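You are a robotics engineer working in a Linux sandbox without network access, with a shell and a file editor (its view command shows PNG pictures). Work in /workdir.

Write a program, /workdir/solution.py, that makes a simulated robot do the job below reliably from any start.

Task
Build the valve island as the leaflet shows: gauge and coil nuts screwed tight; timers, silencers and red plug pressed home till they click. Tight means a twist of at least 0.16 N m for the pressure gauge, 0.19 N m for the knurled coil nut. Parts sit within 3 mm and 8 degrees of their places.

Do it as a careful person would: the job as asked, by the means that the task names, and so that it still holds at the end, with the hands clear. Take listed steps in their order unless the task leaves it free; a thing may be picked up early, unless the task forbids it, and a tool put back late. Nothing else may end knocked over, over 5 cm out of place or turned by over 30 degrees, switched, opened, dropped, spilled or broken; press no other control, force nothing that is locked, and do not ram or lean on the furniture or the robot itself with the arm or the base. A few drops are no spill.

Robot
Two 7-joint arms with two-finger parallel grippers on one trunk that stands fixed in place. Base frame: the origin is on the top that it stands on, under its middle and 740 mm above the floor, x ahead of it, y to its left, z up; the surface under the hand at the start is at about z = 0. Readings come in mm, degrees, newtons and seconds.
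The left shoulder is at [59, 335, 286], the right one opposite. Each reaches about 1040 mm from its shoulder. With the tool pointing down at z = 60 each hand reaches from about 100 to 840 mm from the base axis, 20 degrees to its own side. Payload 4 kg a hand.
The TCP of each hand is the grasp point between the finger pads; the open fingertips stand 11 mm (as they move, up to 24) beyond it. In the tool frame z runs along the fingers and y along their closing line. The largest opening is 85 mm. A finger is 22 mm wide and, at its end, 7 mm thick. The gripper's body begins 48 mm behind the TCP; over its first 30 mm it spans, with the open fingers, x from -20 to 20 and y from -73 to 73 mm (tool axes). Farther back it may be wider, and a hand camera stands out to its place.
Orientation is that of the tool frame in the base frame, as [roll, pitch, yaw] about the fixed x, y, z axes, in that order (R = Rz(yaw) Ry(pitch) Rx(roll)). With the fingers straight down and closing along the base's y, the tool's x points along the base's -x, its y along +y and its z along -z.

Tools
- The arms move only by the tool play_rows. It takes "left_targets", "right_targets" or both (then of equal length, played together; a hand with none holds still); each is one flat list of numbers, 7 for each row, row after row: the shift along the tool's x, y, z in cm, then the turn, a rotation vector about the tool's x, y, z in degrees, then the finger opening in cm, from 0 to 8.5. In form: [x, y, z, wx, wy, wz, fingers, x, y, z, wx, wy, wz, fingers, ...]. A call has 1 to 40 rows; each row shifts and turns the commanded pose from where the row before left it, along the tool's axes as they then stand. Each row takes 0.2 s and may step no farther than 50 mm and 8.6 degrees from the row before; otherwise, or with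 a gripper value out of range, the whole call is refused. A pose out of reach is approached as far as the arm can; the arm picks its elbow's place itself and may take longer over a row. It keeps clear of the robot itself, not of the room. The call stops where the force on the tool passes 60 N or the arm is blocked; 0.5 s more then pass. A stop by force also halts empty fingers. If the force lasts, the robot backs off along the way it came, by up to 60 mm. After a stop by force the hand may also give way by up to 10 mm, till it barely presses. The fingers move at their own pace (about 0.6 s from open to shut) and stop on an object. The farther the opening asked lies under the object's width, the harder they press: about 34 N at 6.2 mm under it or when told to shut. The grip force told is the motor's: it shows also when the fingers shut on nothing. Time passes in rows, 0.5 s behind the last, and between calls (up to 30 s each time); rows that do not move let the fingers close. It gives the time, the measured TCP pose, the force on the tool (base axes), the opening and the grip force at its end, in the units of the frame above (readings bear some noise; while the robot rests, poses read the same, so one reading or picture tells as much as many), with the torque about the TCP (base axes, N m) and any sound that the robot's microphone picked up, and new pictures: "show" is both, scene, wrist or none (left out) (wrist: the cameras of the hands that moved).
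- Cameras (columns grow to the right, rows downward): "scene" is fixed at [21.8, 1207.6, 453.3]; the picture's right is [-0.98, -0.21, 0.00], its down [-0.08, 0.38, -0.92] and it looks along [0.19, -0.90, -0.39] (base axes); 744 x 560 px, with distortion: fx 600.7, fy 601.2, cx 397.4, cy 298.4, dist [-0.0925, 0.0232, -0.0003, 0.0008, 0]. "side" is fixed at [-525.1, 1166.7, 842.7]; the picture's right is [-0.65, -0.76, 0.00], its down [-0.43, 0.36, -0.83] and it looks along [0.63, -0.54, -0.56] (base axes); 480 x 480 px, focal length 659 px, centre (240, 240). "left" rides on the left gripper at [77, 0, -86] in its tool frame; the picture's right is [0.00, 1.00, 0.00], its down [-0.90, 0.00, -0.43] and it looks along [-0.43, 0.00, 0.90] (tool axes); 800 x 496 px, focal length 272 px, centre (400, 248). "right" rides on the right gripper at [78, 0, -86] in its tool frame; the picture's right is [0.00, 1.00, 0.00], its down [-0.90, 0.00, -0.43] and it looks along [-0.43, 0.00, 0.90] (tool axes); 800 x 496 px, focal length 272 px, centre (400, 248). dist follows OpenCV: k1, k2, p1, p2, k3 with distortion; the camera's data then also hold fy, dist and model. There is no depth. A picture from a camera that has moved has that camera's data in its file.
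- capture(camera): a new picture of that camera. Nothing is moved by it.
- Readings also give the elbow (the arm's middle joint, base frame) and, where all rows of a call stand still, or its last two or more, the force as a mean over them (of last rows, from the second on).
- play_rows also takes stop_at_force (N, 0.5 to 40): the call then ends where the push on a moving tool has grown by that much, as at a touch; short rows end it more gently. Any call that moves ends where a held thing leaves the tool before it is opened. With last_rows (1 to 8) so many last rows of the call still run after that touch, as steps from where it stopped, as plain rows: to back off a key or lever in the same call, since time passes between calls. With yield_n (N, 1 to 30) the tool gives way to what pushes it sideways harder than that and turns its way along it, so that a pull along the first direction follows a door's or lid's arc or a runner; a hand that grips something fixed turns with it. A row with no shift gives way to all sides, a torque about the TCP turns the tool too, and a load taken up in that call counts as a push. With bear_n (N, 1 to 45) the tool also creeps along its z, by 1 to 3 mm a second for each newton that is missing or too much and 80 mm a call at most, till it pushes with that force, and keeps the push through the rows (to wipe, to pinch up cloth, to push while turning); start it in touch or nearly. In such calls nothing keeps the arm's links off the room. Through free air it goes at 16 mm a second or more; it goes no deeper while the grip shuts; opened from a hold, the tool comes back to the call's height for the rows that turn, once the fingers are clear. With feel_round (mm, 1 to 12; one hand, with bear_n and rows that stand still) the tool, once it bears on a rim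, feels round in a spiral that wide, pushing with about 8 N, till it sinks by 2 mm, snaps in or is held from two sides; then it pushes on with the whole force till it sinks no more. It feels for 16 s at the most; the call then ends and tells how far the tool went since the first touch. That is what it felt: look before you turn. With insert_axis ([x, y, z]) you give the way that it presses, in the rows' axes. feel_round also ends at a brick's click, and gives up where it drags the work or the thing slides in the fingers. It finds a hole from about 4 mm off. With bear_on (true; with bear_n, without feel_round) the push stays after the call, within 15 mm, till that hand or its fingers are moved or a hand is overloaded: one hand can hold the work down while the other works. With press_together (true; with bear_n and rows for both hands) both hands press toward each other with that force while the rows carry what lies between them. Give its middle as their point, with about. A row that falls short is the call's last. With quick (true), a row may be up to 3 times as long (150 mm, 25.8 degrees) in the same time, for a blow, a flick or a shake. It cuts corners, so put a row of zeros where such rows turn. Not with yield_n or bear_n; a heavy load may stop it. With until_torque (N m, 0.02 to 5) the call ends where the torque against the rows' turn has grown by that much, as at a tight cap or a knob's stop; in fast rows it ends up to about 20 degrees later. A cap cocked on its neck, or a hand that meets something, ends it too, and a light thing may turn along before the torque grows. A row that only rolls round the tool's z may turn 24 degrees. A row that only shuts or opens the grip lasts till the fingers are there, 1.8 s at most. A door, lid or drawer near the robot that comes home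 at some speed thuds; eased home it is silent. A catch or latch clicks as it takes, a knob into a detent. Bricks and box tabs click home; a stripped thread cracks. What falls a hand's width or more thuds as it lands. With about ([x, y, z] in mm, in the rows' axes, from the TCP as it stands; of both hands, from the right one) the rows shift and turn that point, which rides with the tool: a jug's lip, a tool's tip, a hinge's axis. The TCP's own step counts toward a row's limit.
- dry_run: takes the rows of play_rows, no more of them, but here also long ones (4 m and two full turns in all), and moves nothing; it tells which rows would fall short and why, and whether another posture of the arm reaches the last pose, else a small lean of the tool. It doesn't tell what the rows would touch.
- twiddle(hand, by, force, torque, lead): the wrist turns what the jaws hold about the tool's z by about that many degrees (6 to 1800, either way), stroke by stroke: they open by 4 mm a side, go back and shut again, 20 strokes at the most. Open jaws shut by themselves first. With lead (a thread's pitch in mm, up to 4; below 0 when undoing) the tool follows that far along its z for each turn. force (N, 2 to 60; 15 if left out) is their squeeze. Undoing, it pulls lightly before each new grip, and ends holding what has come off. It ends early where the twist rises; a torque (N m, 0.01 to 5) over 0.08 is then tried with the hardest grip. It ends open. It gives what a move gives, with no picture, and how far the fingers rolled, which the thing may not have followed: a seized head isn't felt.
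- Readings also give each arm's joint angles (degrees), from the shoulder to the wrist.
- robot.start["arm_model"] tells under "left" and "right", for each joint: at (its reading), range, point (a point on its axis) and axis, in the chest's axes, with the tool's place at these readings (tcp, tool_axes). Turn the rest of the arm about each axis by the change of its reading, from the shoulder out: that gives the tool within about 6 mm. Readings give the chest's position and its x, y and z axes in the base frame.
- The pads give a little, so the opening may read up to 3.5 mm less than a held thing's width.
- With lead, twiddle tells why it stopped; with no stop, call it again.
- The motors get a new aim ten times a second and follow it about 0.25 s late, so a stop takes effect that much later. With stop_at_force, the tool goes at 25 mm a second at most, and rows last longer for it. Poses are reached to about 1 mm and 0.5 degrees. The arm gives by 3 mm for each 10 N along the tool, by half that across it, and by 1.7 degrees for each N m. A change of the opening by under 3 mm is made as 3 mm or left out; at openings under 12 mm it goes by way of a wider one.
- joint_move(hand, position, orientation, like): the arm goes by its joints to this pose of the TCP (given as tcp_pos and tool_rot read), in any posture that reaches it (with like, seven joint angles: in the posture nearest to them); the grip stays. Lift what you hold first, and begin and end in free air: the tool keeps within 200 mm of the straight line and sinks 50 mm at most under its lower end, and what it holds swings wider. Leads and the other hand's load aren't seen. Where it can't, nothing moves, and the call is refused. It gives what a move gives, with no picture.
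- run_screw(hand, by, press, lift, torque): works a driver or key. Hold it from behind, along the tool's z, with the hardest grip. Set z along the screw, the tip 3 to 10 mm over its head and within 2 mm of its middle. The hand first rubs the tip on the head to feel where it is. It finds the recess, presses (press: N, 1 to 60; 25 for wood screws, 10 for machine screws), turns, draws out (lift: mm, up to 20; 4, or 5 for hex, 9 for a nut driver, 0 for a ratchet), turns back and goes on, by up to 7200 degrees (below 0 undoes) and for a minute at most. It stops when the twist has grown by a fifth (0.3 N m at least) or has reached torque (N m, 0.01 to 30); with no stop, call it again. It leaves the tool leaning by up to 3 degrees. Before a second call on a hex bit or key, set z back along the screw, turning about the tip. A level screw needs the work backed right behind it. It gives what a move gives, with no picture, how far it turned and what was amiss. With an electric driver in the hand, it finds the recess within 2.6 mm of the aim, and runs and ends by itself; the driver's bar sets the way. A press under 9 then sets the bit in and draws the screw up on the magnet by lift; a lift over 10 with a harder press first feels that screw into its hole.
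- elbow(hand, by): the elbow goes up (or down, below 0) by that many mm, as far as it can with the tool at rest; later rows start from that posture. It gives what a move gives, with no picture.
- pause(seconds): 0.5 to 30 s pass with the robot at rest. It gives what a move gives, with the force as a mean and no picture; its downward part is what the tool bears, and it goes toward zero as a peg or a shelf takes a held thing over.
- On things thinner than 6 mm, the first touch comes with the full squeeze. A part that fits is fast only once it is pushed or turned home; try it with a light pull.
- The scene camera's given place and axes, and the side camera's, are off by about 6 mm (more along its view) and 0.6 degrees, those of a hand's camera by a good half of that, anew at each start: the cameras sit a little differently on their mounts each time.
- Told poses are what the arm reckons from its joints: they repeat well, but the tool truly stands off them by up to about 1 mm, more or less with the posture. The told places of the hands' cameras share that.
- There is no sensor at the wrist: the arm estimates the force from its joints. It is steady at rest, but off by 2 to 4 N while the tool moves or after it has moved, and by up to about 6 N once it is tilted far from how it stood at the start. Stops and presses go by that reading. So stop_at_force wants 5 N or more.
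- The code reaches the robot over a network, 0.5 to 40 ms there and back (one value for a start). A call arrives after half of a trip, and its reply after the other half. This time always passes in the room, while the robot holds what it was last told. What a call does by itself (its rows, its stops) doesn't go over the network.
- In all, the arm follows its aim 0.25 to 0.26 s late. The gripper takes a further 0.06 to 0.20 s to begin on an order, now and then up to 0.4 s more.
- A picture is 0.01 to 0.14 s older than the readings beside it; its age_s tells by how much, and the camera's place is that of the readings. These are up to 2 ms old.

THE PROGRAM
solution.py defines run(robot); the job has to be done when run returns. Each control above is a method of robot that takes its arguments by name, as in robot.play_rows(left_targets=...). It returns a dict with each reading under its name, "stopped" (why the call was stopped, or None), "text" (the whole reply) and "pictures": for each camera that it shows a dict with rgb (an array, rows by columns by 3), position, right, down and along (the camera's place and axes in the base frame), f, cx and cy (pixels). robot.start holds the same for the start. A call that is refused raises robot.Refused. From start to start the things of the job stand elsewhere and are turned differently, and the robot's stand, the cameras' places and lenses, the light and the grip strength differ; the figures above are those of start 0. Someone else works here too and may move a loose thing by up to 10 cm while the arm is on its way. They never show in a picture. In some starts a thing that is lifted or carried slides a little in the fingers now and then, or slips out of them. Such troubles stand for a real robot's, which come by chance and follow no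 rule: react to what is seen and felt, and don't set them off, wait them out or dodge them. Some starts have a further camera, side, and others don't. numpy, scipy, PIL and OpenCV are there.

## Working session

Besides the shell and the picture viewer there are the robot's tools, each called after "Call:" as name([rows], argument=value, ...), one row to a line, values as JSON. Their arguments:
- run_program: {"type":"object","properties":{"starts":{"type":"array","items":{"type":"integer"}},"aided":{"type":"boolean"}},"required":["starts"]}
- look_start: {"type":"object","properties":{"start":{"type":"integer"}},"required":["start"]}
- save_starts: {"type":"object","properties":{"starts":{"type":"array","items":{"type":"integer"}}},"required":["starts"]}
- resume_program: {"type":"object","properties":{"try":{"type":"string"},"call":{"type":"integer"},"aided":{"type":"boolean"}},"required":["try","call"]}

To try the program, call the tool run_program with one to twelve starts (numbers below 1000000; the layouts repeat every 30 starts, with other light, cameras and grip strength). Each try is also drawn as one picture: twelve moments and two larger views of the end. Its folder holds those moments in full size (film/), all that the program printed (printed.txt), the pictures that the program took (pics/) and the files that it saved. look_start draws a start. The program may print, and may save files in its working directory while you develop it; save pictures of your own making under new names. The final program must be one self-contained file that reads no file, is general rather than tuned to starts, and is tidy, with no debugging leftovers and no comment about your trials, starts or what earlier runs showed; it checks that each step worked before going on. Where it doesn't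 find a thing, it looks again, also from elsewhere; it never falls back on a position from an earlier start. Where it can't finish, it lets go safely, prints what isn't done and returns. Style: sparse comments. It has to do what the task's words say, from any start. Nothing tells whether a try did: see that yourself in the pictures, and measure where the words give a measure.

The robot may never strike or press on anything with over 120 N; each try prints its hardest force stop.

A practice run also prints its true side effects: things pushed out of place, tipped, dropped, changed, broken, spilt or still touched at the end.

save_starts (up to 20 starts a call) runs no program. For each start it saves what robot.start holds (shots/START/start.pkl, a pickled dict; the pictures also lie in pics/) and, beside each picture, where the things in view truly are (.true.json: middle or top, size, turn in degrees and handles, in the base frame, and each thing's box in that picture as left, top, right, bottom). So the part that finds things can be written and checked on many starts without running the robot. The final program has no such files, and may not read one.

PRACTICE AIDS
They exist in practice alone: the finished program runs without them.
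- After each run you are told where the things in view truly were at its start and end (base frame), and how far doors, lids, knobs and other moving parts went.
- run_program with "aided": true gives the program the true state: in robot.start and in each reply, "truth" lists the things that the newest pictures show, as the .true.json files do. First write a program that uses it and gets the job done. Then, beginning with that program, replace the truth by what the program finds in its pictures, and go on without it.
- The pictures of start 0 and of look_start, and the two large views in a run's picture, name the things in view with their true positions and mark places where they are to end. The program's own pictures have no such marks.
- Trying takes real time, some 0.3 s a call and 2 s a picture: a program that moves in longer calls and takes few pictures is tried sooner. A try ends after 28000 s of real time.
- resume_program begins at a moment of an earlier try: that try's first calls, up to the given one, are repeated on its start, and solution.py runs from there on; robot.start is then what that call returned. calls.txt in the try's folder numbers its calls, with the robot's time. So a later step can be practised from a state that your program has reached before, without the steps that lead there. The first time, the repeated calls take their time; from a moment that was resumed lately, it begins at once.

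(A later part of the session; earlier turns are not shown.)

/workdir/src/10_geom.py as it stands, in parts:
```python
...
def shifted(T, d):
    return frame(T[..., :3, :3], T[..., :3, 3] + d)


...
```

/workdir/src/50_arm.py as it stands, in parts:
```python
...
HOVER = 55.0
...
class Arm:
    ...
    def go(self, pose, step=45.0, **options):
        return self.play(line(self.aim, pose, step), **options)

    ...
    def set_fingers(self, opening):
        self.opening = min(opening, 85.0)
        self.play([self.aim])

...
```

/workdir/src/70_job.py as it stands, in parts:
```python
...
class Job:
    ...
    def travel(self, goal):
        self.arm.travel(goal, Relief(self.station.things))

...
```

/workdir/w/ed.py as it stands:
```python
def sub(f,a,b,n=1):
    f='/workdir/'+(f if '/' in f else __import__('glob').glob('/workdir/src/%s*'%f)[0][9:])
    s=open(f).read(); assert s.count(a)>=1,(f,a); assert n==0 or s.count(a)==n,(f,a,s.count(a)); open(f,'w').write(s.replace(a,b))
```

```bash
cd /workdir; cat src/50_arm.py src/60_plan.py
```

```text
# ---------------------------------------------------------------- moving

LINKS = 420.8, 314.3, 309.5
LOWEST, HIGHEST, EASE = np.array([[-105, -25, 25, -115, 12, -170], [170, 115, 143.5, 115, 112, 170], [10, 10, 6, 25, 12, 25]])
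NEVER = 1000.0
HOVER = 55.0
GIVE = 0.4
# The robot keeps its arms' columns clear of a hand as if that were wide open: balls by tool x, y, z and radius.
HULL = np.array([[0, 55, -63, 21], [0, -55, -63, 21], [0, 38, 0, 17], [0, -38, 0, 17], [0, 0, 0, 17],
                 [-36, 0, -98, 26], [80, 0, -97, 23], [30, 0, -155, 55], [0, 0, -240, 60]])


def off_columns(poses):
    balls = HULL[:, :3] @ np.swapaxes(poses[..., :2, :3], -1, -2) + poses[..., None, :2, 3]
    return np.min([length(balls - column) - HULL[:, 3] - 50 for column in COLUMNS], (0, -1))


def stand_off(pose):
    away = min(pose[:2, 3] - COLUMNS, key=length)
    return shifted(pose, np.append(70 * unit(away), 0))


class Relief:
    """How high things stand over the bench: as they are, and with a narrow, a fair and a wide margin round them."""
    MARGINS, CORNER, SHAPE = (0.5, 1.5, 5, 15), np.array([-400, -1000]), np.array([1400, 2200])

    def __init__(self, things):
        self.layers = np.ones((4, *self.SHAPE), np.float32)
        solids = [apply(thing.pose, corners) for thing in things for corners in thing.body.corners]
        for corners in sorted(solids, key=lambda c: c[:, 2].max()):
            hull = cv2.convexHull(np.round(corners[:, :2] - self.CORNER)[:, ::-1].astype(np.int32))
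            for layer, margin in zip(self.layers, self.MARGINS):
                cv2.fillConvexPoly(layer, hull, corners[:, 2].max() + margin)
                cv2.polylines(layer, [hull], True, corners[:, 2].max() + margin, max(1, round(2 * margin) - 1))

    def under(self, poses, cloud):
        """The heights of a cloud's points at some poses, and those of the layers there."""
        points = cloud @ np.swapaxes(poses[:, :3, :3], 1, 2) + poses[:, None, :3, 3]
        i, j = np.moveaxis(np.clip(points[..., :2] - self.CORNER + 0.5, 0, self.SHAPE - 1).astype(int), -1, 0)
        return points[..., 2], self.layers[:, i, j]

    def overlaps(self, poses, cloud):
        """For each pose and margin: how many points of a cloud are too low."""
        return np.vstack([np.less(*self.under(some, cloud)).sum(-1).T for some in np.array_split(poses, 1 + len(poses) // 200)])

    def clear(self, poses, cloud, tight=False):
        """Which poses are fit for travel, even over a part that isn't known; tight ones may pass close by the trunk."""
        z, (_, narrow, _, wide) = self.under(poses, cloud)
        return (z > np.where(tight & (wide > 1000), np.maximum(narrow, 100), np.maximum(wide, 55))).all(-1)


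class Arm:
    """One arm. It is planned as if its elbow stayed upright, which leaves six joints."""

    def __init__(self, robot, side):
        self.robot, self.side, self.last = robot, side, robot.start
        self.outward = 1 if side == "left" else -1
        self.shoulder = robot.start["chest position"] + 60 * X + 330 * self.outward * Y
        self.camera = Camera(robot.start["pictures"][side], self.pose)
        self.aim, self.opening = self.pose, 85.0
        self.failed_poses, self.clicked, self.toll = [], False, 0
        self.part = self.grasp = self.width = None

    def reading(self, name):
        return self.last[f"{self.side}_{name}"]

    @property
    def pose(self):
        return frame(Rotation.from_euler("xyz", self.reading("tool_rot"), degrees=True).as_matrix(), self.reading("tcp_pos"))

    @property
    def carried(self):
        """Where the held part is."""
        return self.pose @ inv(self.grasp)

    @property
    def cloud(self):
        if self.part:
            return np.vstack([hand(self.width, self.width).cloud, apply(inv(self.grasp), self.part.body.cloud)])
        return hand(self.opening, self.opening).cloud

    def joints(self, poses):
        upper, fore, rest = LINKS
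        v = poses[..., :3, 3] - rest * poses[..., :3, 2] - self.shoulder
        elbow = np.arccos(np.clip((length(v) ** 2 - upper ** 2 - fore ** 2) / (2 * upper * fore), -1, 1))
        lift = np.arctan2(length(v[..., :2]), v[..., 2]) - np.arctan2(fore * np.sin(elbow), upper + fore * np.cos(elbow))
        swing, lift, elbow = np.degrees([np.arctan2(v[..., 1], v[..., 0]), lift, elbow])
        M = np.swapaxes(rot(Z, swing) @ rot(Y, lift + elbow), -1, -2) @ poses[..., :3, :3]
        wrist = np.arctan2(M[..., 1, 2], M[..., 0, 2]), np.arccos(M[..., 2, 2].clip(-1, 1)), np.arctan2(-M[..., 2, 1], M[..., 2, 0])
        return np.stack([swing, lift, elbow, *np.degrees(wrist)], -1)

    def tool(self, joints):
        swing, lift, elbow, twist, bend, roll = np.moveaxis(joints, -1, 0)
        upper = rot(Z, swing) @ rot(Y, lift)
        fore = upper @ rot(Y, elbow)
        R = fore @ rot(Z, twist) @ rot(Y, bend) @ rot(Z, roll + 180)
        return frame(R, self.shoulder + sum(link * axes[..., 2] for link, axes in zip(LINKS, (upper, fore, R))))

    def above(self, bearing, reach, z):
        """The easy pose at a place given from the shoulder: fingers down, camera outward."""
        return frame(rot(Z, bearing + 180) @ DOWN, self.shoulder * [1, 1, 0] + rot(Z, bearing) @ [reach, 0, z])

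    def strain(self, poses):
        joints = self.joints(poses) * [self.outward, 1, 1, 1, 1, 1]
        room = np.concatenate([np.minimum(joints - LOWEST, HIGHEST - joints) / EASE, off_columns(poses)[..., None] / 15], -1)
        cost = np.sum(4 * ramp(room, 1, 0) ** 2 + NEVER * (room < 0), -1)
        for failed in self.failed_poses:
            far, turn = apart(poses, failed)
            cost = cost + 50 * (far < 100) * (turn < 25)
        return cost

    def way_to(self, poses):
        """Roughly the seconds that it takes to get there."""
        far, _ = apart(poses, self.aim)
        return np.maximum(far / 200, abs(self.joints(poses) - self.joints(self.aim)).max(-1) / 40)

    def swing(self, A, B):
        """Poses from A to B, a row apart, with the joints turning evenly."""
        a, b, fine = self.joints(A), self.joints(B), np.linspace(0, 1, 61)
        poses = self.tool(a + np.outer(fine, b - a))
        far, turn = apart(poses[:-1], poses[1:])
        rows = np.cumsum([0, *np.maximum(far / 45, turn / 7.8)])
        return self.tool(a + np.outer(np.interp(np.linspace(0, rows[-1], int(rows[-1]) + 2), rows, fine), b - a))

    def route(self, A, B, relief, tight):
        """Up, across and down again, no higher than needed; None if there is no such way."""
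        cloud, ends = self.cloud, []
        for end in (A, B):
            poses = shifted(end, np.outer([0, 20, 45, 75, 110, 160, 220], Z))
            ends.append(poses[relief.clear(poses, cloud, tight) & (self.joints(poses)[:, 2] > 15)])
        for start, stop in sorted(product(*ends), key=lambda pair: pair[0][2, 3] + pair[1][2, 3]):
            across = self.swing(start, stop)
            if relief.clear(across, cloud, tight).all() and off_columns(across).min() > min(4, *off_columns(np.array([A, B])) - 1):
                up, down = line(A, start) + [start], [stop] + line(stop, B)
                return up * int(start[2, 3] > A[2, 3]) + list(across[1:]) + down * int(stop[2, 3] > B[2, 3])

    def path(self, goal, relief):
        """A route to a pose, if need be by way of an easy one, or of some that stand off a column."""
        bearings = np.linspace(self.joints(self.aim)[0], self.joints(goal)[0], 3)[[1, 0, 2]]
        vias = [[self.above(bearing, reach, z)] for reach, z in ((420, 200), (520, 250), (380, 380), (230, 300)) for bearing in bearings]
        first, last = ([stand_off(end)] * int(off_columns(end) < 20) for end in (self.aim, goal))
        vias += [first + via + last for via in [[]] + vias if first + last]
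        for tight, via in product((False, True), [[]] + vias):
            stations = [self.aim, *via, goal]
            legs = [self.route(A, B, relief, tight) for A, B in zip(stations, stations[1:])]
            if all(legs):
                return sum(legs, [])

    def straighten(self, relief):
        """Puts the arm right where it has let its elbow swing far out, or its wrist bend the other way."""
        if abs(self.reading("joint angles")[2]) > 50:
            self.last = self.robot.elbow(hand=self.side, by=400)
            note("played", self, [self.aim], {}, quiet=True)
        self.aim = self.pose
        if abs(self.reading("joint angles")[2]) > 75 or self.reading("joint angles")[5] < 0:
            high = self.above(np.clip(self.joints(self.aim)[0], -50, 50), 310, 330)
            self.play(self.path(high, relief) or [])
            if apart(self.pose, high)[0] < 40:
                like = np.insert(self.joints(self.pose), 2, 0) * [-self.outward, 1, 1, 1, self.outward, 1, self.outward]
                self.last = self.robot.joint_move(hand=self.side, position=list(self.reading("tcp_pos")),
                                                  orientation=list(self.reading("tool_rot")), like=like.tolist())
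                note("played", self, [self.aim], {}, quiet=True)
                self.aim = self.pose

    def travel(self, goal, relief):
        """Goes to a pose; where that fails, it comes back the way it went."""
        self.straighten(relief)
        start, poses = self.aim, self.path(goal, relief)
        if poses and not self.play(poses) and max(np.divide(apart(self.pose, goal), (8, 4))) < 1:
            return
        if poses:
            behind = [start, *poses][:np.add(*apart(np.array(poses), self.pose)).argmin() + 1]
            self.play(line(self.aim, behind[-1]) + behind[-2::-1])
        self.failed_poses.append(goal)
        raise Setback(f"the {self.side} hand didn't get to its place")

    def play(self, poses, **options):
        """Leads the commanded pose through these poses; gives the reason if that was stopped."""
        for first in range(0, len(poses), 40):
            some = np.array(poses[first:first + 40])
            steps = inv(np.array([self.aim, *some[:-1]])) @ some
            rows = np.column_stack([steps[:, :3, 3] / 10, rotvec(steps[:, :3, :3]), np.full(len(some), self.opening / 10)])
            self.last = self.robot.play_rows(**{self.side + "_targets": rows.round(5).ravel().tolist()}, **options)
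            self.clicked |= any(sound in self.last["text"] for sound in ("heard: snap", "heard: click"))
            astray = max(np.divide(apart(self.pose, some[-1]), (4, 2))) > 1 + 0.15 * length(self.reading("force"))
            note("played", self, some, options, quiet=True)
            self.aim = self.pose if self.last["stopped"] or astray else some[-1]
            if self.part and self.reading("grip_width") < self.width - 7:
                name, self.part = self.part.kind.name, None
                raise Setback(f"the {name} slipped out of the fingers")
            if self.last["stopped"] or astray:
                return self.last["stopped"] or (first + 40 < len(poses) and "fell short")

    def go(self, pose, step=45.0, **options):
        return self.play(line(self.aim, pose, step), **options)

    def shift(self, by, step=45.0, **options):
        return self.go(shifted(self.aim, by), step, **options)

    def steer(self, point, step=45.0, **options):
        """Shifts the hand so that the held part's tip, or else the TCP, comes to a point."""
        self.aim = frame(self.aim[:3, :3], self.pose[:3, 3])
        return self.shift(point - (self.carried if self.part else self.pose)[:3, 3], step, **options)

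    def feel(self, radius, force):
        """Presses straight down and feels round for a hole."""
        self.play([self.aim] * 3, bear_n=force, feel_round=radius, insert_axis=(-self.aim[2, :3]).round(4).tolist())
        self.aim = shifted(self.pose, -GIVE * max(self.reading("force")[2], 0) * Z)

    def set_fingers(self, opening):
        self.opening = min(opening, 85.0)
        self.play([self.aim])

    def release(self):
        play, self.part = self.part.kind.play, None
        self.set_fingers(self.width + play - 1)

    def look(self):
        picture = self.robot.capture(camera=self.side)["pictures"][self.side]
        view = View(self.camera, self.pose, self.reading("grip_width"), picture["rgb"])
        note("looked", self, view, picture, quiet=True)
        return view


# ---------------------------------------------------------------- choosing grasps

Grip = namedtuple("Grip", "cost arm part tool width play fitting push", defaults=[None])
TILTS = 0, -8, 8, -15, 15, -22, 22, -30, 30, -43, 43


def effort(arm, tools, widths, relief, play=10):
    """The cost of gripping or letting go at these poses; NEVER or more where that can't be done."""
    widths = np.broadcast_to(widths, tools.shape[:-2])
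    cost = arm.toll + (lean(tools) / 20) ** 2 + NEVER * ((lean(tools) > 68) | (abs(tools[..., 2, 1]) > 0.2))
    good = cost < NEVER
    cost[good] += np.maximum(arm.strain(tools[good]), arm.strain(shifted(tools[good], 90 * Z)))
    for width in np.unique(widths):
        good = (cost < NEVER) & (widths == width)
        cost[good] += np.sqrt(relief.overlaps(tools[good], hand(width + play, width).cloud)) @ (NEVER, 45, 3, 0.6)
    return cost


def pinches(part):
    """Any ways to get hold of a part by two opposite spots, if only at an end or a corner: poses, widths and costs."""
    points, found = apply(part.pose, part.body.skin(part.body.radius / 16)[0]), []
    axis = next(axis for axis in part.pose[:3, 2::-1].T if abs(axis[2]) < 0.7)
    spots = grid(np.linspace(-1, 1, 49) * (part.body.radius + 6), np.arange(2, points[:, 2].max() - 4, part.body.radius / 5))
    turns = np.arange(0, 180, 15) if part.kind.round and abs(part.pose[2, 2]) > 0.7 else np.array([-7, 0, 7, 83, 90, 97])
    for level, tilt, roll in product(rot(Z, turns) @ unit(axis * [1, 1, 0]), TILTS, (0, -11, 11)):
        sideways = np.cross(level, Z)
        R = rot(level, tilt) @ np.column_stack([-sideways, level, -Z]) @ rot(X, roll)
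        local = points @ R
        tips = (part.middle * [1, 1, 0] + np.outer(spots[:, 0], sideways) + np.outer(spots[:, 1] + 11 * abs(R[2, 0]), Z)) @ R
        depth = np.minimum(11 - abs(local[:, 0] - tips[:, :1]), tips[:, 2:] - local[:, 2])
        contacts, holds = [], []
        for side in (1, -1):
            reach = np.where(depth > -1.5, side * local[:, 1], -np.inf)
            touching = (reach > reach.max(1, keepdims=True) - 0.25) & (depth > 0)
            contacts.append(touching @ local / np.maximum(touching.sum(1, keepdims=True), 1))
            holds.append((depth * touching).max(1))
        span, hold = contacts[0] - contacts[1], np.minimum(*holds)
        skew = length(span[:, ::2]) / np.maximum(span[:, 1], 1)
        tips[:, 1] = (contacts[0] + contacts[1])[:, 1] / 2
        for i in np.nonzero((hold > 2.5) & (skew < 0.25) & (span[:, 1] > 5) & (span[:, 1] < 75))[0]:
            width = round(span[i, 1])
            tool = frame(R, R @ (tips[i] - fingertip(width) * Z))
            cost = 40 * skew[i] + 15 * ramp(hold[i], 6.5, 2.5) + abs(roll) / 3 + length((contacts[0][i] - part.middle @ R)[::2]) / 5
            found += [(tool @ frame(rot(Z, flip)), width, cost + 15 * (width < 10)) for flip in (0, 180)]
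    return [np.array(column) for column in zip(*found)]


def touches(point):
    """Poses that put the shut fingertips down on a point."""
    turns = np.array([rot(Z, turn) @ rot(Y, tilt) @ DOWN for turn, tilt in product(range(0, 360, 15), (0, -10, 10, -20, 20))])
    tips = fingertip(0) * Z - 9 * np.sign(turns[:, 2:, 0].round(2)) * X
    return frame(turns, point - np.einsum("nij,nj->ni", turns, tips))


def hemmed_in(part, arms, things, coming):
    """Whether it will be much harder to get hold of a part once some more things stand there."""
    tools, widths, cost = pinches(part)
    others = [thing for thing in things if thing is not part]
    now, later = (min((effort(arm, tools, widths, relief, 5) + cost).min() for arm in arms)
                  for relief in (Relief(others), Relief(others + coming)))
    note("hemmed", part.kind.name, part.middle, now, later)
    return min(now, 200) + 12 < later


def spread_out(points, count):
    """The numbers of some points that lie far from each other."""
    chosen = [length(points - points.mean(0)).argmax()]
    while len(chosen) < min(count, len(points)):
        chosen.append(length(points[:, None] - points[chosen]).min(1).argmax())
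    return chosen


class Planner:
    """Finds the cheapest way of a part to a free seat: by way of the bench if it has to be turned or passed on."""
    DETOUR = 40.0

    def __init__(self, parts, seats, base, arms, things):
        self.parts, self.kind, self.seats, self.base, self.arms, self.things = parts, parts[0].kind, seats, base, arms, things
        self.relief = Relief([thing for thing in things if [thing] != parts])

    def tools(self, poses, grasps):
        return poses[:, None, None] @ self.kind.twins[:, None] @ grasps

    def seating(self, arm, grasps, widths):
        """Costs by seat, twin and grasp; a thread wants room for a first turn."""
        cost = effort(arm, self.tools(shifted(self.seats, self.kind.short * Z), grasps), widths, self.relief, self.kind.play)
        if self.kind.thread:
            cost = cost + np.mean([np.roll(cost, steps, 1) for steps in range(1, 9)], 0).clip(max=15)
        return cost

    @cached_property
    def stops(self):
        """Poses on free spots of the bench in which the part may be put down."""
        spots = apply(self.base, grid(range(-200, 201, 25), range(-240, 141, 25), [0]))
        room = lifted(np.vstack([SIDES * r for r in np.linspace(0, self.kind.body.radius + 5, 5)]), 2)
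        spots = spots[(self.relief.overlaps(frame(p=spots), room)[:, -1] == 0) & (spots[:, 0] > 140)]
        lies = self.kind.lies(self.kind.rests[sorted({*range(len(self.kind.rests[:2])), *(self.kind.resting(part.pose) for part in self.parts)})], 30)
        return np.concatenate([shifted(lies, spot) for spot in spots[spread_out(spots, 20)]])

    @cached_property
    def direct(self):
        """For each arm and grasp: the cost of going straight to a seat."""
        kind = self.kind
        return {arm: self.seating(arm, kind.grasps, kind.widths).min((0, 1)) + NEVER * ~kind.fitting for arm in self.arms}

    @cached_property
    def detours(self):
        """With up to two stops: the cost from each stop on, and for each arm and grasp the whole cost."""
        tools = self.tools(self.stops, self.kind.grasps)
        there = {arm: effort(arm, tools, self.kind.widths, self.relief).min(1) for arm in self.arms}
        onward = self.direct
        for _ in range(2):
            value = self.DETOUR + np.min([(there[arm] + onward[arm]).min(1) for arm in self.arms], 0)
            onward = {arm: np.minimum(self.direct[arm], (there[arm] + value[:, None]).min(0)) for arm in self.arms}
        return value, onward

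    def shove(self, part, relief):
        """The best Grip that only pushes a part elsewhere, with the side of the shut fingers."""
        foot, radius, found = part.foot + 3 * Z, part.body.radius, []
        before = Relief(self.things)
        for way, aside, arm in product(lifted(SIDES[::2], 0), (0, -radius / 2, radius / 2), self.arms):
            tools, push = touches(foot - (radius + 16) * way + aside * np.cross(way, Z)), (radius + 28) * way
            cost = np.max([effort(arm, shifted(tools, share * push), 0, relief if share else before, 0) for share in (0, 0.5, 1)], 0)
            cost += np.sqrt(relief.overlaps(shifted(part.pose, [25 * way + 2 * Z]), part.body.cloud)) @ (8, 4, 2, 1)
            found.append(Grip(cost.min() + 5 * self.DETOUR, arm, part, tools[cost.argmin()], 0, 0, False, push))
        return min(found, key=lambda grip: grip.cost)

    def pick(self, busy):
        """The best Grip to begin with."""
        kind, parts, best = self.kind, self.parts, []
        reliefs = [Relief([thing for thing in self.things if thing is not part]) for part in parts]

        def consider(options, play, onward):
            for part, relief in zip(parts, reliefs):
                tools, widths, cost, fitting = options(part)
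                for arm in self.arms:
                    total = effort(arm, tools, widths, relief, play) + cost + onward[arm] + 0.4 * arm.way_to(tools) + 15 * (arm is not busy)
                    i = np.unravel_index(total.argmin(), total.shape)
                    best.append(Grip(total[i], arm, part, tools[i], widths[i[-1]], play, fitting[i[-1]]))
            return min(grip.cost for grip in best)

        def proper(part):
            return self.tools(part.pose[None], kind.grasps)[0], kind.widths, 0, kind.fitting

        def makeshift(part):
            tools, widths, cost = pinches(part)
            onward = self.detours[0][kind.resting(self.stops) == kind.resting(part.pose)].min()
            return tools, widths, cost + onward, np.zeros(len(tools), bool)

        if consider(proper, 10, self.direct) > self.DETOUR and consider(proper, 10, self.detours[1]) > 2 * self.DETOUR:
            if consider(makeshift, 5, dict.fromkeys(self.arms, 10)) > 5 * self.DETOUR:
                best += map(self.shove, parts, reliefs)
        grip = min(best, key=lambda grip: grip.cost)
        note("pick", grip.arm.side, kind.name, grip.part.middle, "cost", grip.cost, grip.tool, grip.arm.joints(grip.tool).round(), grip.push, grip.width, grip.play)
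        if grip.cost >= NEVER:
            raise Setback(f"there is no way to take the {kind.name} where it lies")
        return grip

    def put(self, arm, to_seat):
        """The pose to bring the held part to, and whether that is a seat."""
        grasp = arm.grasp[None]
        poses = self.seats
        cost = self.seating(arm, grasp, arm.width)[..., 0] + NEVER * (not to_seat)
        if cost.min() > self.DETOUR:
            poses = np.concatenate([poses, self.stops])
            there = np.min([effort(arm, self.tools(shifted(self.stops, drop * Z), grasp), arm.width, self.relief)[..., 0] + 25 * drop
                            for drop in (0, 3, 12)], 0)
            cost = np.vstack([cost, there + self.detours[0][:, None].clip(max=NEVER / 2)])
        tools = self.tools(poses, grasp)[:, :, 0]
        place, twin = np.unravel_index((cost + 0.4 * arm.way_to(tools)).argmin(), cost.shape)
        note("put", place < len(self.seats), poses[place], "cost", cost[place, twin], tools[place, twin], arm.joints(tools[place, twin]).round())
        if cost[place, twin] >= NEVER:
            raise Setback(f"there is no place to put the {self.kind.name}")
        return poses[place] @ self.kind.twins[twin], place < len(self.seats)
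```

```bash
cd /workdir; sed -n 1,290p src/70_job.py
```

```text
# ---------------------------------------------------------------- what is known of the bench

class Station:
    """The manifold, what stands round it, the parts that have been found, and the pictures that are still true."""

    def __init__(self):
        self.base, self.fitted, self.loose, self.views = None, [], [], []
        self.pending = None  # A seat on which a part stands that isn't fast yet.

    @property
    def things(self):
        placed = (MANIFOLD, RACK, SURROUNDINGS) if self.base is not None else ()
        return [Thing(TRUNK, frame())] + [Thing(body, self.base) for body in placed] + self.fitted + self.loose

    def hiders(self, but=None):
        return [thing for thing in self.things if thing.body is not SURROUNDINGS and thing is not but]

    def free_seats(self, kind):
        seats = self.base @ kind.seats
        return np.array([seat for seat in seats if all(part.kind is not kind or apart(part.pose, seat)[0] > 10 for part in self.fitted)])

    def coming(self, kind, own=False):
        """What will be fitted before the parts of a kind, and perhaps those too."""
        return [Thing(other.body, seat) for other in ORDER[:ORDER.index(kind) + own] for seat in self.free_seats(other)]

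    def at_hand(self, kind):
        return [part for part in self.loose if part.kind is kind]

    def missing(self, kind):
        return len(kind.seats) - sum(part.kind is kind for part in self.fitted + self.loose)

    def cells(self, step):
        """A grid of points on the bench, the manifold and the rack."""
        xs, ys = (np.arange(*limits, step) for limits in BENCH)
        points = lifted(grid(xs, ys), 0)
        for body in (MANIFOLD, RACK):
            points[body.distance(points + 10 * Z) < 0, 2] = body.bulk[0, 6]
        return apply(self.base, points).reshape(len(xs), len(ys), 3)

    def bench_colour(self, views):
        points = self.cells(20).reshape(-1, 3)
        return np.median(np.vstack([view.image[view.pixels(points[view.sees(points + Z, self.hiders())])] for view in views]), 0)

    def detect(self, least):
        """Adds those missing parts that the pictures show with some least score."""
        cells = self.cells(3)
        points = cells.reshape(-1, 3) + 10 * Z
        ours = SURROUNDINGS.distance(apply(inv(self.base), points)) > 0
        visible = np.array([view.sees(points, self.hiders()) & ours for view in self.views])
        for kind in filter(self.missing, ORDER):
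            masks = visible.reshape(-1, *cells.shape[:2])
            for part, _ in find_parts(kind, self.missing(kind), self.views, self.hiders(), cells, masks, least):
                if all(thing.body.distance(apply(inv(thing.pose), part.middle[None]))[0] > 2 for thing in self.hiders()):
                    note("found", kind.name, part.middle, part.pose, _)
                    self.loose.append(part)
                    near = length(points - part.middle) < 150
                    visible[:, near] &= ~np.array([part.hides(points[near], view.eye, 2) for view in self.views])

    def base_in(self, view, held=()):
        """The manifold's pose as one picture has it, which takes up the arm's own small errors."""
        things = [thing for thing in self.hiders() if thing.body is not MANIFOLD] + list(held)
        base, share = fit(MANIFOLD, self.base, [view], things, (0.6, 0.6, 0.3, 0.02, 0.02, 0.1))
        note("local base", base[:3, 3] - self.base[:3, 3], share)
        return base if share > 0.15 else self.base


# ---------------------------------------------------------------- the job

class Job:
    def __init__(self, robot):
        self.robot, self.station = robot, Station()
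        self.arms = [Arm(robot, side) for side in ("left", "right")]
        self.arm, self.troubles = None, (Setback, robot.Refused, ValueError, IndexError)

    def travel(self, goal):
        self.arm.travel(goal, Relief(self.station.things))

    def park(self, arm):
        goal = arm.above(80 if arm.side == "left" else -30, 340, 400)
        if apart(arm.aim, goal)[0] > 20:
            arm.travel(goal, Relief(self.station.things))

    def use(self, arm):
        if arm is not self.arm:
            self.park(next(other for other in self.arms if other is not arm))
            self.arm = arm
        if self.station.base is not None and not arm.camera.calibrated:
            self.calibrate()

    # ------------------------------------------------------------ looking

    def find_station(self):
        station = self.station
        bases = [find_manifold(View(arm.camera, arm.pose, 85, self.robot.start["pictures"][arm.side]["rgb"])) for arm in self.arms]
        station.base = next((base for base in bases if base is not None), None)
        for number, bearing, reach in ((0, 15, 280), (0, 50, 360), (0, -15, 360), (1, 62, 620), (0, 75, 440), (1, 30, 420)):
            if station.base is None:
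                self.use(self.arms[number])
                self.travel(self.arm.above(bearing, reach, 380))
                station.base = find_manifold(self.arm.look())
        if station.base is None:
            raise Setback("the manifold is nowhere to be seen")
        main, other = sorted(self.arms, key=lambda arm: abs(length((arm.shoulder - station.base[:3, 3])[:2]) - 450))
        main.toll, other.toll = 0, 8
        self.use(main)
        return True

    def viewpoints(self, targets, distances):
        """Poses from which the hand's camera looks at some points: steeply, or else from the side."""
        arm, relief = self.arm, Relief(self.station.things)
        for tilts, farther in (((-15, 0, 20), 0), ((-30, 0, 35, 50), 40), ((-45, -30, 45, 60), 120)):
            poses = []
            for target, distance, turn, tilt in product(targets, distances, range(0, 360, 30), tilts):
                R = rot(Z, turn) @ rot(Y, tilt) @ DOWN
                poses.append(frame(R, target - R @ ((distance + farther) * unit(Z - 0.2 * X) + arm.camera.mount[:3, 3])))
            poses = np.array(poses)
            poses = poses[(arm.strain(poses) < 3) & (off_columns(poses) > 25) & relief.clear(shifted(poses, -10 * Z), arm.cloud)]
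            if len(poses) >= 4:
                return poses
        raise Setback(f"the {arm.side} hand finds no place to look from")

    def look_from(self, poses):
        views, poses = [], list(poses)
        while poses:
            with suppress(Setback):
                self.travel(poses.pop(self.arm.way_to(np.array(poses)).argmin()))
                views.append(self.arm.look())
        return views

    def calibrate(self):
        """Looks at the manifold from all round, to learn where it is and how the camera sits."""
        station, camera = self.station, self.arm.camera
        first = not any(arm.camera.calibrated for arm in self.arms)
        views = []
        for distances, count in (((280,), 4), ((170, 190), 3)):
            poses = self.viewpoints([apply(station.base, TOP * Z)], distances)
            views += self.look_from(poses[spread_out(np.hstack([(poses @ camera.mount)[:, :3, 3], 100 * poses[:, :3, 0]]), count)])
        if len(views) < 4:
            raise Setback(f"the {self.arm.side} hand can't get to look at the manifold")
        camera.white = station.bench_colour(views)
        things = [thing for thing in station.hiders() if thing.body is not MANIFOLD]
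        slack = (10, 10, 0.3, 0.05, 0.05, 2) if first else (1, 1, 0.3, 0.02, 0.02, 0.1)
        fits = [calibrate(camera, views, station.base, things, slack, guess) for guess in grid((-3, 3), (-3, 3), (-10, 0, 10))]
        note("  guesses", np.array([f[2] for f in fits]))
        camera.mount, base, share = max(fits, key=lambda f: f[2])
        note("calibrated", base, np.degrees(base[1, 0]), (inv(camera.told) @ camera.mount)[:3, 3], rotvec((inv(camera.told) @ camera.mount)[:3, :3]), share, camera.white)
        if share < 0.35:
            camera.mount = camera.told
            raise Setback("the pictures of the manifold don't agree")
        camera.calibrated = True
        station.base = base if first else station.base
        station.views += views

    def survey(self, count, near):
        """Looks where the bench has been seen least, and most of all near a point if one is given."""
        station, arm = self.station, self.arm
        points, things = station.cells(25).reshape(-1, 3) + 8 * Z, station.hiders()

        def sharpness(view):
            return view.sees(points, things) * ramp(length(points - view.eye), 550, 180)

        need = np.exp(-2.0 * sum(map(sharpness, station.views), np.zeros(len(points))))
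        targets = apply(station.base, grid((-200, -20, 160), (-200, 0, 190), [0]))
        if near is not None:
            need *= 1 + 30 * ramp(length((points - near)[:, :2]), 190, 90)
            targets = [*targets, near * [1, 1, 0]]
        poses = self.viewpoints(targets, (230, 310))
        gains = np.array([sharpness(View(arm.camera, pose, arm.opening)) for pose in poses])
        chosen = []
        for _ in range(count):
            chosen.append((gains @ need / (1 + 0.02 * arm.way_to(poses))).argmax())
            need *= np.exp(-2.0 * gains[chosen[-1]])
        station.views = station.views[-8:] + self.look_from(poses[chosen])

    def search(self, kinds, near=None):
        """Looks for the missing parts until all are found or enough has been tried."""
        station = self.station
        for attempt in range(4):
            if any(map(station.missing, kinds)):
                self.survey(3, near if attempt < 2 else None)
                station.detect(FAIR if attempt < 3 else FAINT)

    def forget(self, part, why):
        self.station.loose.remove(part)
        raise Setback(f"the {part.kind.name} {why}")

    def confirm(self, part):
        """Measures a loose part again from close by, and which side it rests on."""
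        view, kind = self.arm.look(), part.kind
        pose, score = refit(part, view, self.station.hiders(but=part))
        note("confirm", kind.name, apply(pose, kind.body.middle) - part.middle, apart(pose, part.pose)[1], score)
        if score < FAINT:
            self.station.views = [view]
            self.forget(part, "isn't where it was seen")
        part.pose = min(settled(kind.body, pose) @ kind.twins, key=lambda twin: apart(twin, part.pose)[1])

    def measure_grasp(self, view, things=()):
        """Corrects where the held part sits between the fingers; tells whether it has slid."""
        arm = self.arm
        kind, tool, expected = arm.part.kind, view.tool[:3, :3], view.tool @ inv(arm.grasp)
        was_up = expected[:3, :3] @ arm.part.pose[2, :3]
        level = unit(np.cross(tool[:, 1], was_up))
        axes = np.column_stack([level, tool[:, 1], np.cross(level, tool[:, 1])])
        fits = [judged(kind, shifted(expected, x * level), [view], things, (1, 0.2, 0.4, 0.3, 1, 0.3), axes=axes, doubt=200)
                for x in (0, -2.5, 2.5)]
        steady = max(fits, key=lambda f: f[1] / (1 + 0.03 * apart(f[0], expected)[0]))
        poses = turned(expected, tool[:, 1], np.arange(-40, 41, 10), apply(view.tool, 15 * Z))
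        shifts = grid(np.arange(-10, 11, 2), [0], np.arange(-10, 11, 2)) @ tool.T
        slid = best_pose(kind, poses, shifts, [view], things, (3, 0.2, 3, 0.3, 6, 0.3), axes=tool, doubt=200)
        pose, score = slid if slid[1] > 1.3 * steady[1] + 0.01 else steady
        note("in hand", *[x for p, s in (steady, slid) for x in ((p - expected)[:3, 3] @ tool, rotvec(p[:3, :3] @ expected[:3, :3].T) @ tool, 100 * s)], "SLID" * (pose is slid[0]))
        arm.grasp = inv(pose) @ view.tool
        return max(np.divide(apart(pose, expected), (6, 6))) > 1

    def height_over(self, kind, seat):
        """How far a part stands above its seat, or None if it isn't there from here or from elsewhere."""
        station, views = self.station, [self.arm.look()]
        for again in (True, False):
            local = station.base_in(views[-1], [Thing(kind.body, seat)]) @ inv(station.base) @ seat
            fits = [judged(kind, shifted(local, z * Z), views[-1:], station.hiders(), (0.3, 0.3, 3, 0.5, 0.5, 1))
                    for z in np.arange(0, min(kind.entry, 14) + 1, 2.5)]
            pose, score = max(fits, key=lambda f: f[1])
            note("height", kind.name, (pose - local)[:3, 3], apart(pose, local)[1], score)
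            if score > FAIR:
                return pose[2, 3] - local[2, 3]
            if again:
                points = apply(seat, kind.body.cloud)
                poses = self.viewpoints([points.mean(0)], (170, 230))
                seen = [View(self.arm.camera, pose, self.arm.opening).sees(points, station.hiders()).mean() for pose in poses]
                views += self.look_from(poses[np.argsort(0.01 * self.arm.way_to(poses) - seen)[:1]])

    # ------------------------------------------------------------ handling

    def planner(self, parts, more=()):
        station = self.station
        return Planner(parts, station.free_seats(parts[0].kind), station.base, self.arms, [*station.things, *more])

    def fetch(self, parts):
        """Picks up one of some parts; tells whether it is held in a way that suits its seat."""
        station = self.station
        for _ in range(3):
            grip = self.planner(parts).pick(self.arm)
            self.use(grip.arm)
            arm, part, grasp = grip.arm, grip.part, inv(grip.part.pose) @ grip.tool
            arm.opening = min(grip.width + grip.play, 85)
            self.travel(shifted(grip.tool, HOVER * Z))
            self.confirm(part)
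            tool = part.pose @ grasp
            relief = Relief([thing for thing in station.things if thing is not part])
            if max(np.divide(apart(tool, grip.tool), (12, 12))) < 1 and effort(arm, tool[None], grip.width, relief, grip.play)[0] < NEVER:
                break
        else:
            self.forget(part, "doesn't look the same twice")
        arm.go(shifted(tool, 42 * Z))
        for height in (14, 5, 0):
            if arm.steer(tool[:3, 3] + height * Z, 5, stop_at_force=9):
                break
        station.views = []
        if arm.pose[2, 3] > tool[2, 3] + 2.5:
            arm.failed_poses.append(tool)
            self.forget(part, "can't be reached: the fingers met something")
        if grip.push is not None:
            arm.shift(grip.push, 3, stop_at_force=12)
            self.forget(part, "was hemmed in, and has been pushed aside")
        arm.set_fingers(0)
        if not -4.5 < arm.reading("grip_width") - grip.width < 3:
            arm.set_fingers(grip.width + grip.play)
            self.forget(part, "isn't between the fingers")
        station.loose.remove(part)
        arm.part, arm.width = part, grip.width
        arm.grasp = grasp @ frame(p=(inv(tool) @ arm.pose)[:3, 3] * [1, 0, 1])
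        return grip.fitting

    def carry(self, to_seat):
        """Brings the held part over a seat or a free spot; gives the pose it is to get there, and whether that is a seat."""
        arm, station = self.arm, self.station
        for _ in range(3):
            goal, seated = self.planner([arm.part], station.coming(arm.part.kind)).put(arm, to_seat)
            self.travel(shifted(goal @ arm.grasp, (arm.part.kind.entry + 12 if seated else 45) * Z))
            view = arm.look()
            if not self.measure_grasp(view):
                break
            to_seat = False
        if seated:
            goal = station.base_in(view, [Thing(arm.part.body, arm.carried)]) @ inv(station.base) @ goal
        arm.go(frame((goal @ arm.grasp)[:3, :3], arm.aim[:3, 3]))
        return goal, seated
```

```bash
cd /workdir; sed -n 290,520p src/70_job.py; cat build.py; cat w/devtail.py
```

```text
    def put_down(self, goal):
        arm, part = self.arm, self.arm.part
        for height, step in ((25, 45), (6, 5), (-1.5, 1.5)):
            if arm.steer(goal[:3, 3] + height * Z, step, stop_at_force=6 if height < 0 else 9):
                break
        part.pose = settled(part.body, shifted(arm.carried, (goal - arm.carried)[2, 3] * Z))
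        blocked = arm.carried[2, 3] > goal[2, 3] + 8
        if blocked:
            raise Setback(f"something is in the way of the {part.kind.name}")
        arm.release()
        self.station.loose.append(part)
        arm.shift(HOVER * Z)

    def enter(self, seat):
        """Sets the held part's tip into what takes it, feeling round if it lands on the rim."""
        arm, kind = self.arm, self.arm.part.kind
        mouth = seat[:3, 3] + kind.entry * Z
        for height in (6, 2.5):
            arm.steer(mouth + height * Z, 3, stop_at_force=8)
        for radius in (0, 0, 0, 2, 3, 4):
            if radius:
                arm.feel(radius, 9)
            else:
                arm.steer(mouth - (kind.lead + 3) * Z, 1.2 if kind.lead < 10 else 2.5, stop_at_force=6)
            note("enter", (arm.carried[:3, 3] - mouth), "felt" * bool(radius))
            if radius and kind.clicks and self.measure_grasp(arm.look(), self.station.hiders()):
                break
            if mouth[2] - arm.carried[2, 3] > kind.lead:
                return
        arm.steer(mouth + 12 * Z)
        raise Setback(f"the {kind.name} doesn't find its way in")

    def push(self, depth, force):
        """Pushes straight down by a depth, and on up to a force; then eases off."""
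        arm = self.arm
        if not arm.go(shifted(arm.pose, -(depth + GIVE * force) * Z), 1.3, stop_at_force=force):
            arm.go(arm.pose)

    def press_home(self, kind, seat, height):
        """Presses on a part's top with the shut fingers."""
        arm, tools = self.arm, touches(seat[:3, 3] + kind.body.extent(Z) * Z)
        cost = effort(arm, shifted(tools, 2 * Z), 0, Relief(self.station.things), 0) + 0.4 * arm.way_to(tools)
        if cost.min() >= NEVER:
            raise Setback(f"there is no room to press the {kind.name}")
        tool, arm.opening = tools[cost.argmin()], 0
        self.travel(shifted(tool, (height + 25) * Z))
        for above in (10, 4):
            arm.steer(tool[:3, 3] + (height + above) * Z, 4, stop_at_force=9)
        self.push(height + 5, 36)
        arm.shift(HOVER * Z)

    def strokes(self, tools, width, centre):
        """The best of some poses to begin a clockwise stroke from, and how far it may go."""
        turns = np.arange(0, 301, 15)
        cost = effort(self.arm, turned(tools[:, None], Z, -turns, centre), width, Relief(self.station.things))
        room = np.cumprod(cost < min(cost.min() + 14, NEVER), 1)
        merit = room.sum(1) / (1 + lean(tools) / 15) - (cost * room).sum(1) / np.maximum(room.sum(1), 1) / 4
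        return tools[merit.argmax()], turns[max(room[merit.argmax()].sum() - 1, 0)]

    def twist(self, degrees, step, pitch, centre):
        """Shuts the fingers and turns them clockwise; gives how far, and whether the torque ended it."""
        arm, self.arm.opening = self.arm, 0
        angles = np.linspace(0, degrees, int(np.ceil(degrees / step)) + 1)
        poses = shifted(turned(arm.aim, Z, -angles, centre), np.outer(-angles / 360 * pitch, Z))
        stopped = arm.play(poses, until_torque=0.35, quick=bool(step > 8.5))
        return angles[apart(poses, arm.pose)[1].argmin()], bool(stopped)

    def screw_home(self, kind, seat, left):
        """Screws a part down till it stops the hand again and again, or the fingers slip round it.

        Tells whether it stopped where its thread should end.
        """
        arm, pitch, centre = self.arm, kind.thread[0], seat[:3, 3]
        width, axial = kind.widths[0], kind.grasps[kind.grasps[:, 2, 2] < -0.85]
        start, room = self.strokes((shifted(seat, Z) @ kind.twins[:, None] @ axial).reshape(-1, 4, 4), width, centre)
        if room < 45:
            raise Setback(f"there is no room to turn the {kind.name}")
        arc, stops, misses, arm.opening = turned(start, Z, -np.arange(0, room + 1, 5), centre), 0, 0, width + 10
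        if arm.aim[2, 3] > start[2, 3] + 15 or apart(arm.aim, arc)[1].min() > 6:
            arm.travel(shifted(start, 35 * Z), Relief(self.station.things + [Thing(kind.body, shifted(seat, kind.entry * Z))]))
            arm.go(start, 5, stop_at_force=12)
        while stops < (3 if left < 300 else 6) and left > -600 and misses < 2:
            arm.play([arm.aim, *arc[:apart(arc, arm.aim)[1].argmin() + 1][::4][::-1]], quick=True)
            if apart(arm.pose, start)[0] > 1.5:
                arm.aim = arm.pose
                arm.go(start)
            fast = not stops and (kind is NUT or left > room + 250)
            turned_by, stopped = self.twist(room if not stops else min(room, 120), 24 if fast else 7.5, pitch, centre)
            held = abs(arm.reading("grip_width") - width) < 4
            left, stops = left - turned_by * held, (stops * (turned_by < 45) + 1) * stopped * held
            misses, arm.opening = (misses + 1) * (not held), width + 10
            note("stroke", turned_by, stopped, left, arm.reading("wrist_torque"), arm.reading("finger_force"), "MISS" * misses)
            if misses:
                arm.set_fingers(width + 10)
        arm.set_fingers(width + 10)
        if misses:
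            self.station.pending = None
            raise Setback(f"the {kind.name} didn't stay on its seat")
        return stops == 3

    def mount(self, seat):
        """Sets the held part on its seat and lets go; gives the degrees that it still has to be turned."""
        arm, kind = self.arm, self.arm.part.kind
        self.enter(seat)
        arm.clicked, left = False, kind.thread and kind.thread[1]
        if kind.thread:
            room = min(self.strokes(arm.aim[None], arm.width, seat[:3, 3])[1], 300 / (1 + lean(arm.aim) / 20))
            left -= self.twist(room, 8, kind.thread[0], seat[:3, 3])[0]
        elif kind.short:
            arm.steer(seat[:3, 3] + kind.short * Z, 1.3, stop_at_force=8)
        elif kind.clicks:
            self.push(arm.carried[2, 3] - seat[2, 3], 28)
            if not arm.clicked and arm.carried[2, 3] > seat[2, 3] + 4:
                arm.feel(3, 25)
            if not arm.clicked and arm.carried[2, 3] > seat[2, 3] + kind.entry - 2.5:
                arm.shift(15 * Z)
                raise Setback(f"the {kind.name} doesn't go in")
        note("let go at", arm.carried[2, 3] - seat[2, 3], arm.clicked)
        arm.release()
        return left

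    def fasten(self, kind, seat, left):
        """Screws or presses home a part that stands on its seat; where no stop or click tells of that, it looks."""
        arm, station = self.arm, self.station
        station.pending = seat
        for attempt in range(4):
            home = self.screw_home(kind, seat, left) if kind.thread else arm.clicked or not kind.clicks
            if arm.aim[2, 3] < seat[2, 3] + kind.body.extent(Z) + 35:
                arm.shift(HOVER * Z)
            height = 0 if home else self.height_over(kind, seat)
            if height is None:
                station.pending = None
                raise Setback(f"the {kind.name} didn't stay on its seat")
            if home or height < 2 and (kind.thread or attempt > 1):
                station.fitted.append(Thing(kind.body, seat, kind))
                station.pending, arm.failed_poses = None, []
                return
            if kind.thread:
                left = height / kind.thread[0] * 360
            else:
                self.press_home(kind, seat, height)
        raise Setback(f"the {kind.name} doesn't go home")

    def advance(self, kind):
        """Brings a part of a kind to its seat, or a step nearer; tells whether all of the kind are fitted."""
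        station = self.station
        if station.pending is None:
            self.search([kind], self.arm.pose[:3, 3])
        if station.pending is None and station.at_hand(kind):
            strays = [part for part in station.at_hand(kind) if part.middle[2] > TOP]
            goal, seated = self.carry(self.fetch(strays[:1] or station.at_hand(kind)))
            if seated:
                self.fasten(kind, goal, self.mount(goal))
            else:
                self.put_down(goal)
        else:
            taken = (seat for seat in station.free_seats(kind) if self.height_over(kind, seat) is not None)
            seat = next(taken, None) if station.pending is None else station.pending
            if seat is None:
                raise Setback(f"no {kind.name} is to be seen")
            self.arm.clicked = False
            self.fasten(kind, seat, kind.thread and kind.thread[1])
        return not len(station.free_seats(kind))

    def make_way(self):
        """Moves off a part that the growing island would hem in; tells whether there is none left."""
        station = self.station
        self.search(ORDER)
        for part in station.loose:
            near = MANIFOLD.distance(apply(inv(station.base), part.middle[None]))[0] < 40
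            if near and hemmed_in(part, self.arms, station.things, station.coming(part.kind, own=True)):
                self.fetch([part])
                self.put_down(self.carry(False)[0])
                return False
        return True

    def get_clear(self):
        """Puts down what the hand holds, and lifts it out of the work."""
        arm = self.arm
        if arm and arm.part:
            self.put_down(self.carry(False)[0])
        elif arm and arm.aim[2, 3] < 125:
            arm.shift(HOVER * Z)

    def persist(self, step, tries):
        """Repeats a step until it tells that it is done; tells whether that came about."""
        for _ in range(tries):
            note("checkpoint", self)
            try:
                if self.arm and self.arm.part:
                    self.get_clear()
                if step():
                    return True
            except self.troubles as trouble:
                note("trouble", __import__("traceback").format_exc() if not isinstance(trouble, Setback) else "")
                print(f"Trying again: {trouble}.")
                with suppress(*self.troubles):
                    self.get_clear()
        return False

    def build(self):
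        if self.persist(self.find_station, 3):
            self.persist(self.make_way, 5)
            for kind in ORDER:
                if not self.persist(partial(self.advance, kind), 9 + 4 * len(kind.seats)):
                    break

    def finish(self):
        """Takes both hands clear, and says what isn't done."""
        for arm in self.arms:
            with suppress(*self.troubles):
                if arm.part:
                    arm.shift(-arm.aim[2, 3] * Z, 5, stop_at_force=6)
                    arm.release()
                self.park(arm)
        for kind in ORDER:
            count = len(kind.seats) - sum(part.kind is kind for part in self.station.fitted)
            if count:
                print(f"Not done: {count} of {len(kind.seats)}, {kind.name}.")


def run(robot):
    job = Job(robot)
    note("begin", job)
    try:
        job.build()
    finally:
        job.finish()
import sys,glob,re
src=''.join(open(f).read() for f in sorted(glob.glob('/workdir/src/*.py')))
if sys.argv[1]=='final':
    src=''.join(l for l in src.splitlines(True) if not l.lstrip().startswith('note('))
else:
    src+=open('/workdir/w/devtail.py').read()
    for extra in sys.argv[2:]: src+='\n'+(open(extra).read() if extra.endswith('.py') else extra)+'\n'
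compile(src,'solution.py','exec');open('/workdir/solution.py','w').write(src);print(len(src.splitlines()),'lines')


# ---- development aids
import pickle, time, os, traceback
LOG = open('log.txt', 'w'); CALLS = [0]; NVIEW = [0]; STATE = {}
def fmt(a):
    if isinstance(a, np.ndarray) and a.shape == (4, 4): return '<%s z%s x%s>' % (a[:3, 3].round(1).tolist(), a[:3, 2].round(2).tolist(), a[:3, 0].round(2).tolist())
    if isinstance(a, np.ndarray): return str(a.astype(float).round(2).tolist()).replace(' ', '')
    if isinstance(a, float): return '%.2f' % a
    return str(a)
def log(*a): print(*map(fmt, a), file=LOG, flush=True)
def dump(job):
    s = job.station
    return dict(base=s.base, cams=[(a.camera.told, a.camera.mount, a.camera.white, a.camera.calibrated) for a in job.arms], arm=job.arm and job.arms.index(job.arm),
                parts=[[(ORDER0.index(p.kind), p.pose) for p in l if p.kind] for l in (s.fitted, s.loose)], aims=[(a.aim, a.opening) for a in job.arms])
ORDER0 = ORDER
def note(tag, *a, quiet=False):
    if tag == 'played':
        arm, some, opt = a; l = arm.last
        extra = [x[:200] if not x.startswith('stopped in') else 'STOP ' + x.split('): ')[-1][:36] for x in l['text'].split('\n') if not x.startswith(('left', 'right', 'chest', 't:', 'truth'))]
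        log('   . %d t%.0f %s n%d' % (CALLS[0], l['t'], arm.side[0], len(some)), arm.pose[:3, 3].round(1), 'e', (arm.pose - some[-1])[:3, 3].round(1), '%.1f' % apart(arm.pose, some[-1])[1], 'F', np.array(arm.reading('force')), 'Tz', arm.reading('wrist_torque')[2], 'w', arm.reading('grip_width'), 'q', str(np.round(arm.reading('joint angles')).astype(int).tolist()).replace(' ', ''), *extra)
    elif tag == 'looked':
        arm, view, pic = a; NVIEW[0] += 1
        ok, png = cv2.imencode('.png', pic['rgb'])
        pickle.dump(dict(pic={k: v for k, v in pic.items() if k != 'rgb'}, png=png, tool=view.tool, width=view.opening, side=arm.side, state=dump(STATE['job']), truth=STATE.get('truth'),
                         held=arm.part and (ORDER0.index(arm.part.kind), arm.grasp)), open('view%03d.pkl' % NVIEW[0], 'wb'))
        log('view', NVIEW[0], view.tool, rotvec((told_pose(pic) @ inv(arm.camera.told))[:3, :3] @ view.tool[:3, :3].T), (told_pose(pic) @ inv(arm.camera.told) - view.tool)[:3, 3])
        if arm.part and STATE.get('truth'):
            m = apply(arm.carried, arm.part.body.middle); o = min(STATE['truth'], key=lambda o: length(m - o['centre']))
            log('   truth in hand', np.array(o['centre']) - m, o['yaw'], o['tilt'])
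    elif tag == 'checkpoint':
        if STATE.get('cp') == CALLS[0]: return
        STATE['cp'] = CALLS[0]; pickle.dump(dump(a[0]), open('state%d.pkl' % CALLS[0], 'wb')); log('== checkpoint', CALLS[0], 'fitted', len(a[0].station.fitted), 'cpu', round(time.process_time() - STATE['cpu']))
    elif tag == 'begin':
        job = STATE['job'] = a[0]
        if RESUME:
            d = pickle.load(open('/workdir/runs/%s/state%d.pkl' % RESUME, 'rb')); s = job.station; s.base = d['base']; CALLS[0] = RESUME[1]
            for arm, c, m in zip(job.arms, d['cams'], d['aims']): arm.camera.told, arm.camera.mount, arm.camera.white, arm.camera.calibrated = c; arm.aim, arm.opening = m
            s.fitted, s.loose = ([Thing(ORDER0[k].body, p, ORDER0[k]) for k, p in l] for l in d['parts'])
            job.arm = job.arms[d['arm']]
            main, other = sorted(job.arms, key=lambda arm: abs(length((arm.shoulder - s.base[:3, 3])[:2]) - 450)); other.toll = 8
            job.find_station = lambda: True
            if s.fitted: job.make_way = lambda: True
            adv = job.advance; job.advance = lambda kind: not len(s.free_seats(kind)) or adv(kind)
    else: log(('   ' if quiet else '') + tag, *a)
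class Counted:
    def __init__(s, robot):
        s.robot = robot; s.start = robot.start; s.Refused = robot.Refused
        if RESUME: s.start = dict(robot.start, pictures=pickle.load(open('/workdir/shots/0/start.pkl', 'rb'))['pictures'])
    def __getattr__(s, name):
        def call(**k):
            r = getattr(s.robot, name)(**k); CALLS[0] += 1
            if name == 'capture': STATE['truth'] = r.get('truth')
            return r
        return call
_print = print
def print(*a, **k):
    _print(*a, **k)
    if 'file' not in k:
        _print('!!', *a, file=LOG, flush=True); STATE['said'] = STATE.get('said', 0) + 1
        if STATE['said'] == MAXFAIL and 'Not done' not in a[0]: raise Enough()
class Enough(BaseException): pass
MAXFAIL = 4
_run = run
RESUME = None
def run(robot):
    STATE['cpu'] = time.process_time()
    try: _run(Counted(robot))
    except Enough: pass
    except Exception: log(traceback.format_exc()); raise
```

```bash
cd /workdir; cat > /tmp/e.py <<'EOF'
exec(open('w/ed.py').read())
sub('70',"""            arm.opening = min(grip.width + grip.play, 85)
            self.travel(shifted(grip.tool, HOVER * Z))""","""            arm.opening = min(grip.width + grip.play, 85) or 35
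            self.travel(shifted(grip.tool, HOVER * Z))""")
sub('70',"""        arm.go(shifted(tool, 42 * Z))
        for height in (14, 5, 0):""","""        if grip.push is not None:
            arm.set_fingers(0)
        arm.go(shifted(tool, 42 * Z))
        for height in (14, 5, 0):""")
EOF
python /tmp/e.py; python build.py dev "MAXFAIL=8"; cp -r src w/src_023
```

```text
1677 lines
```

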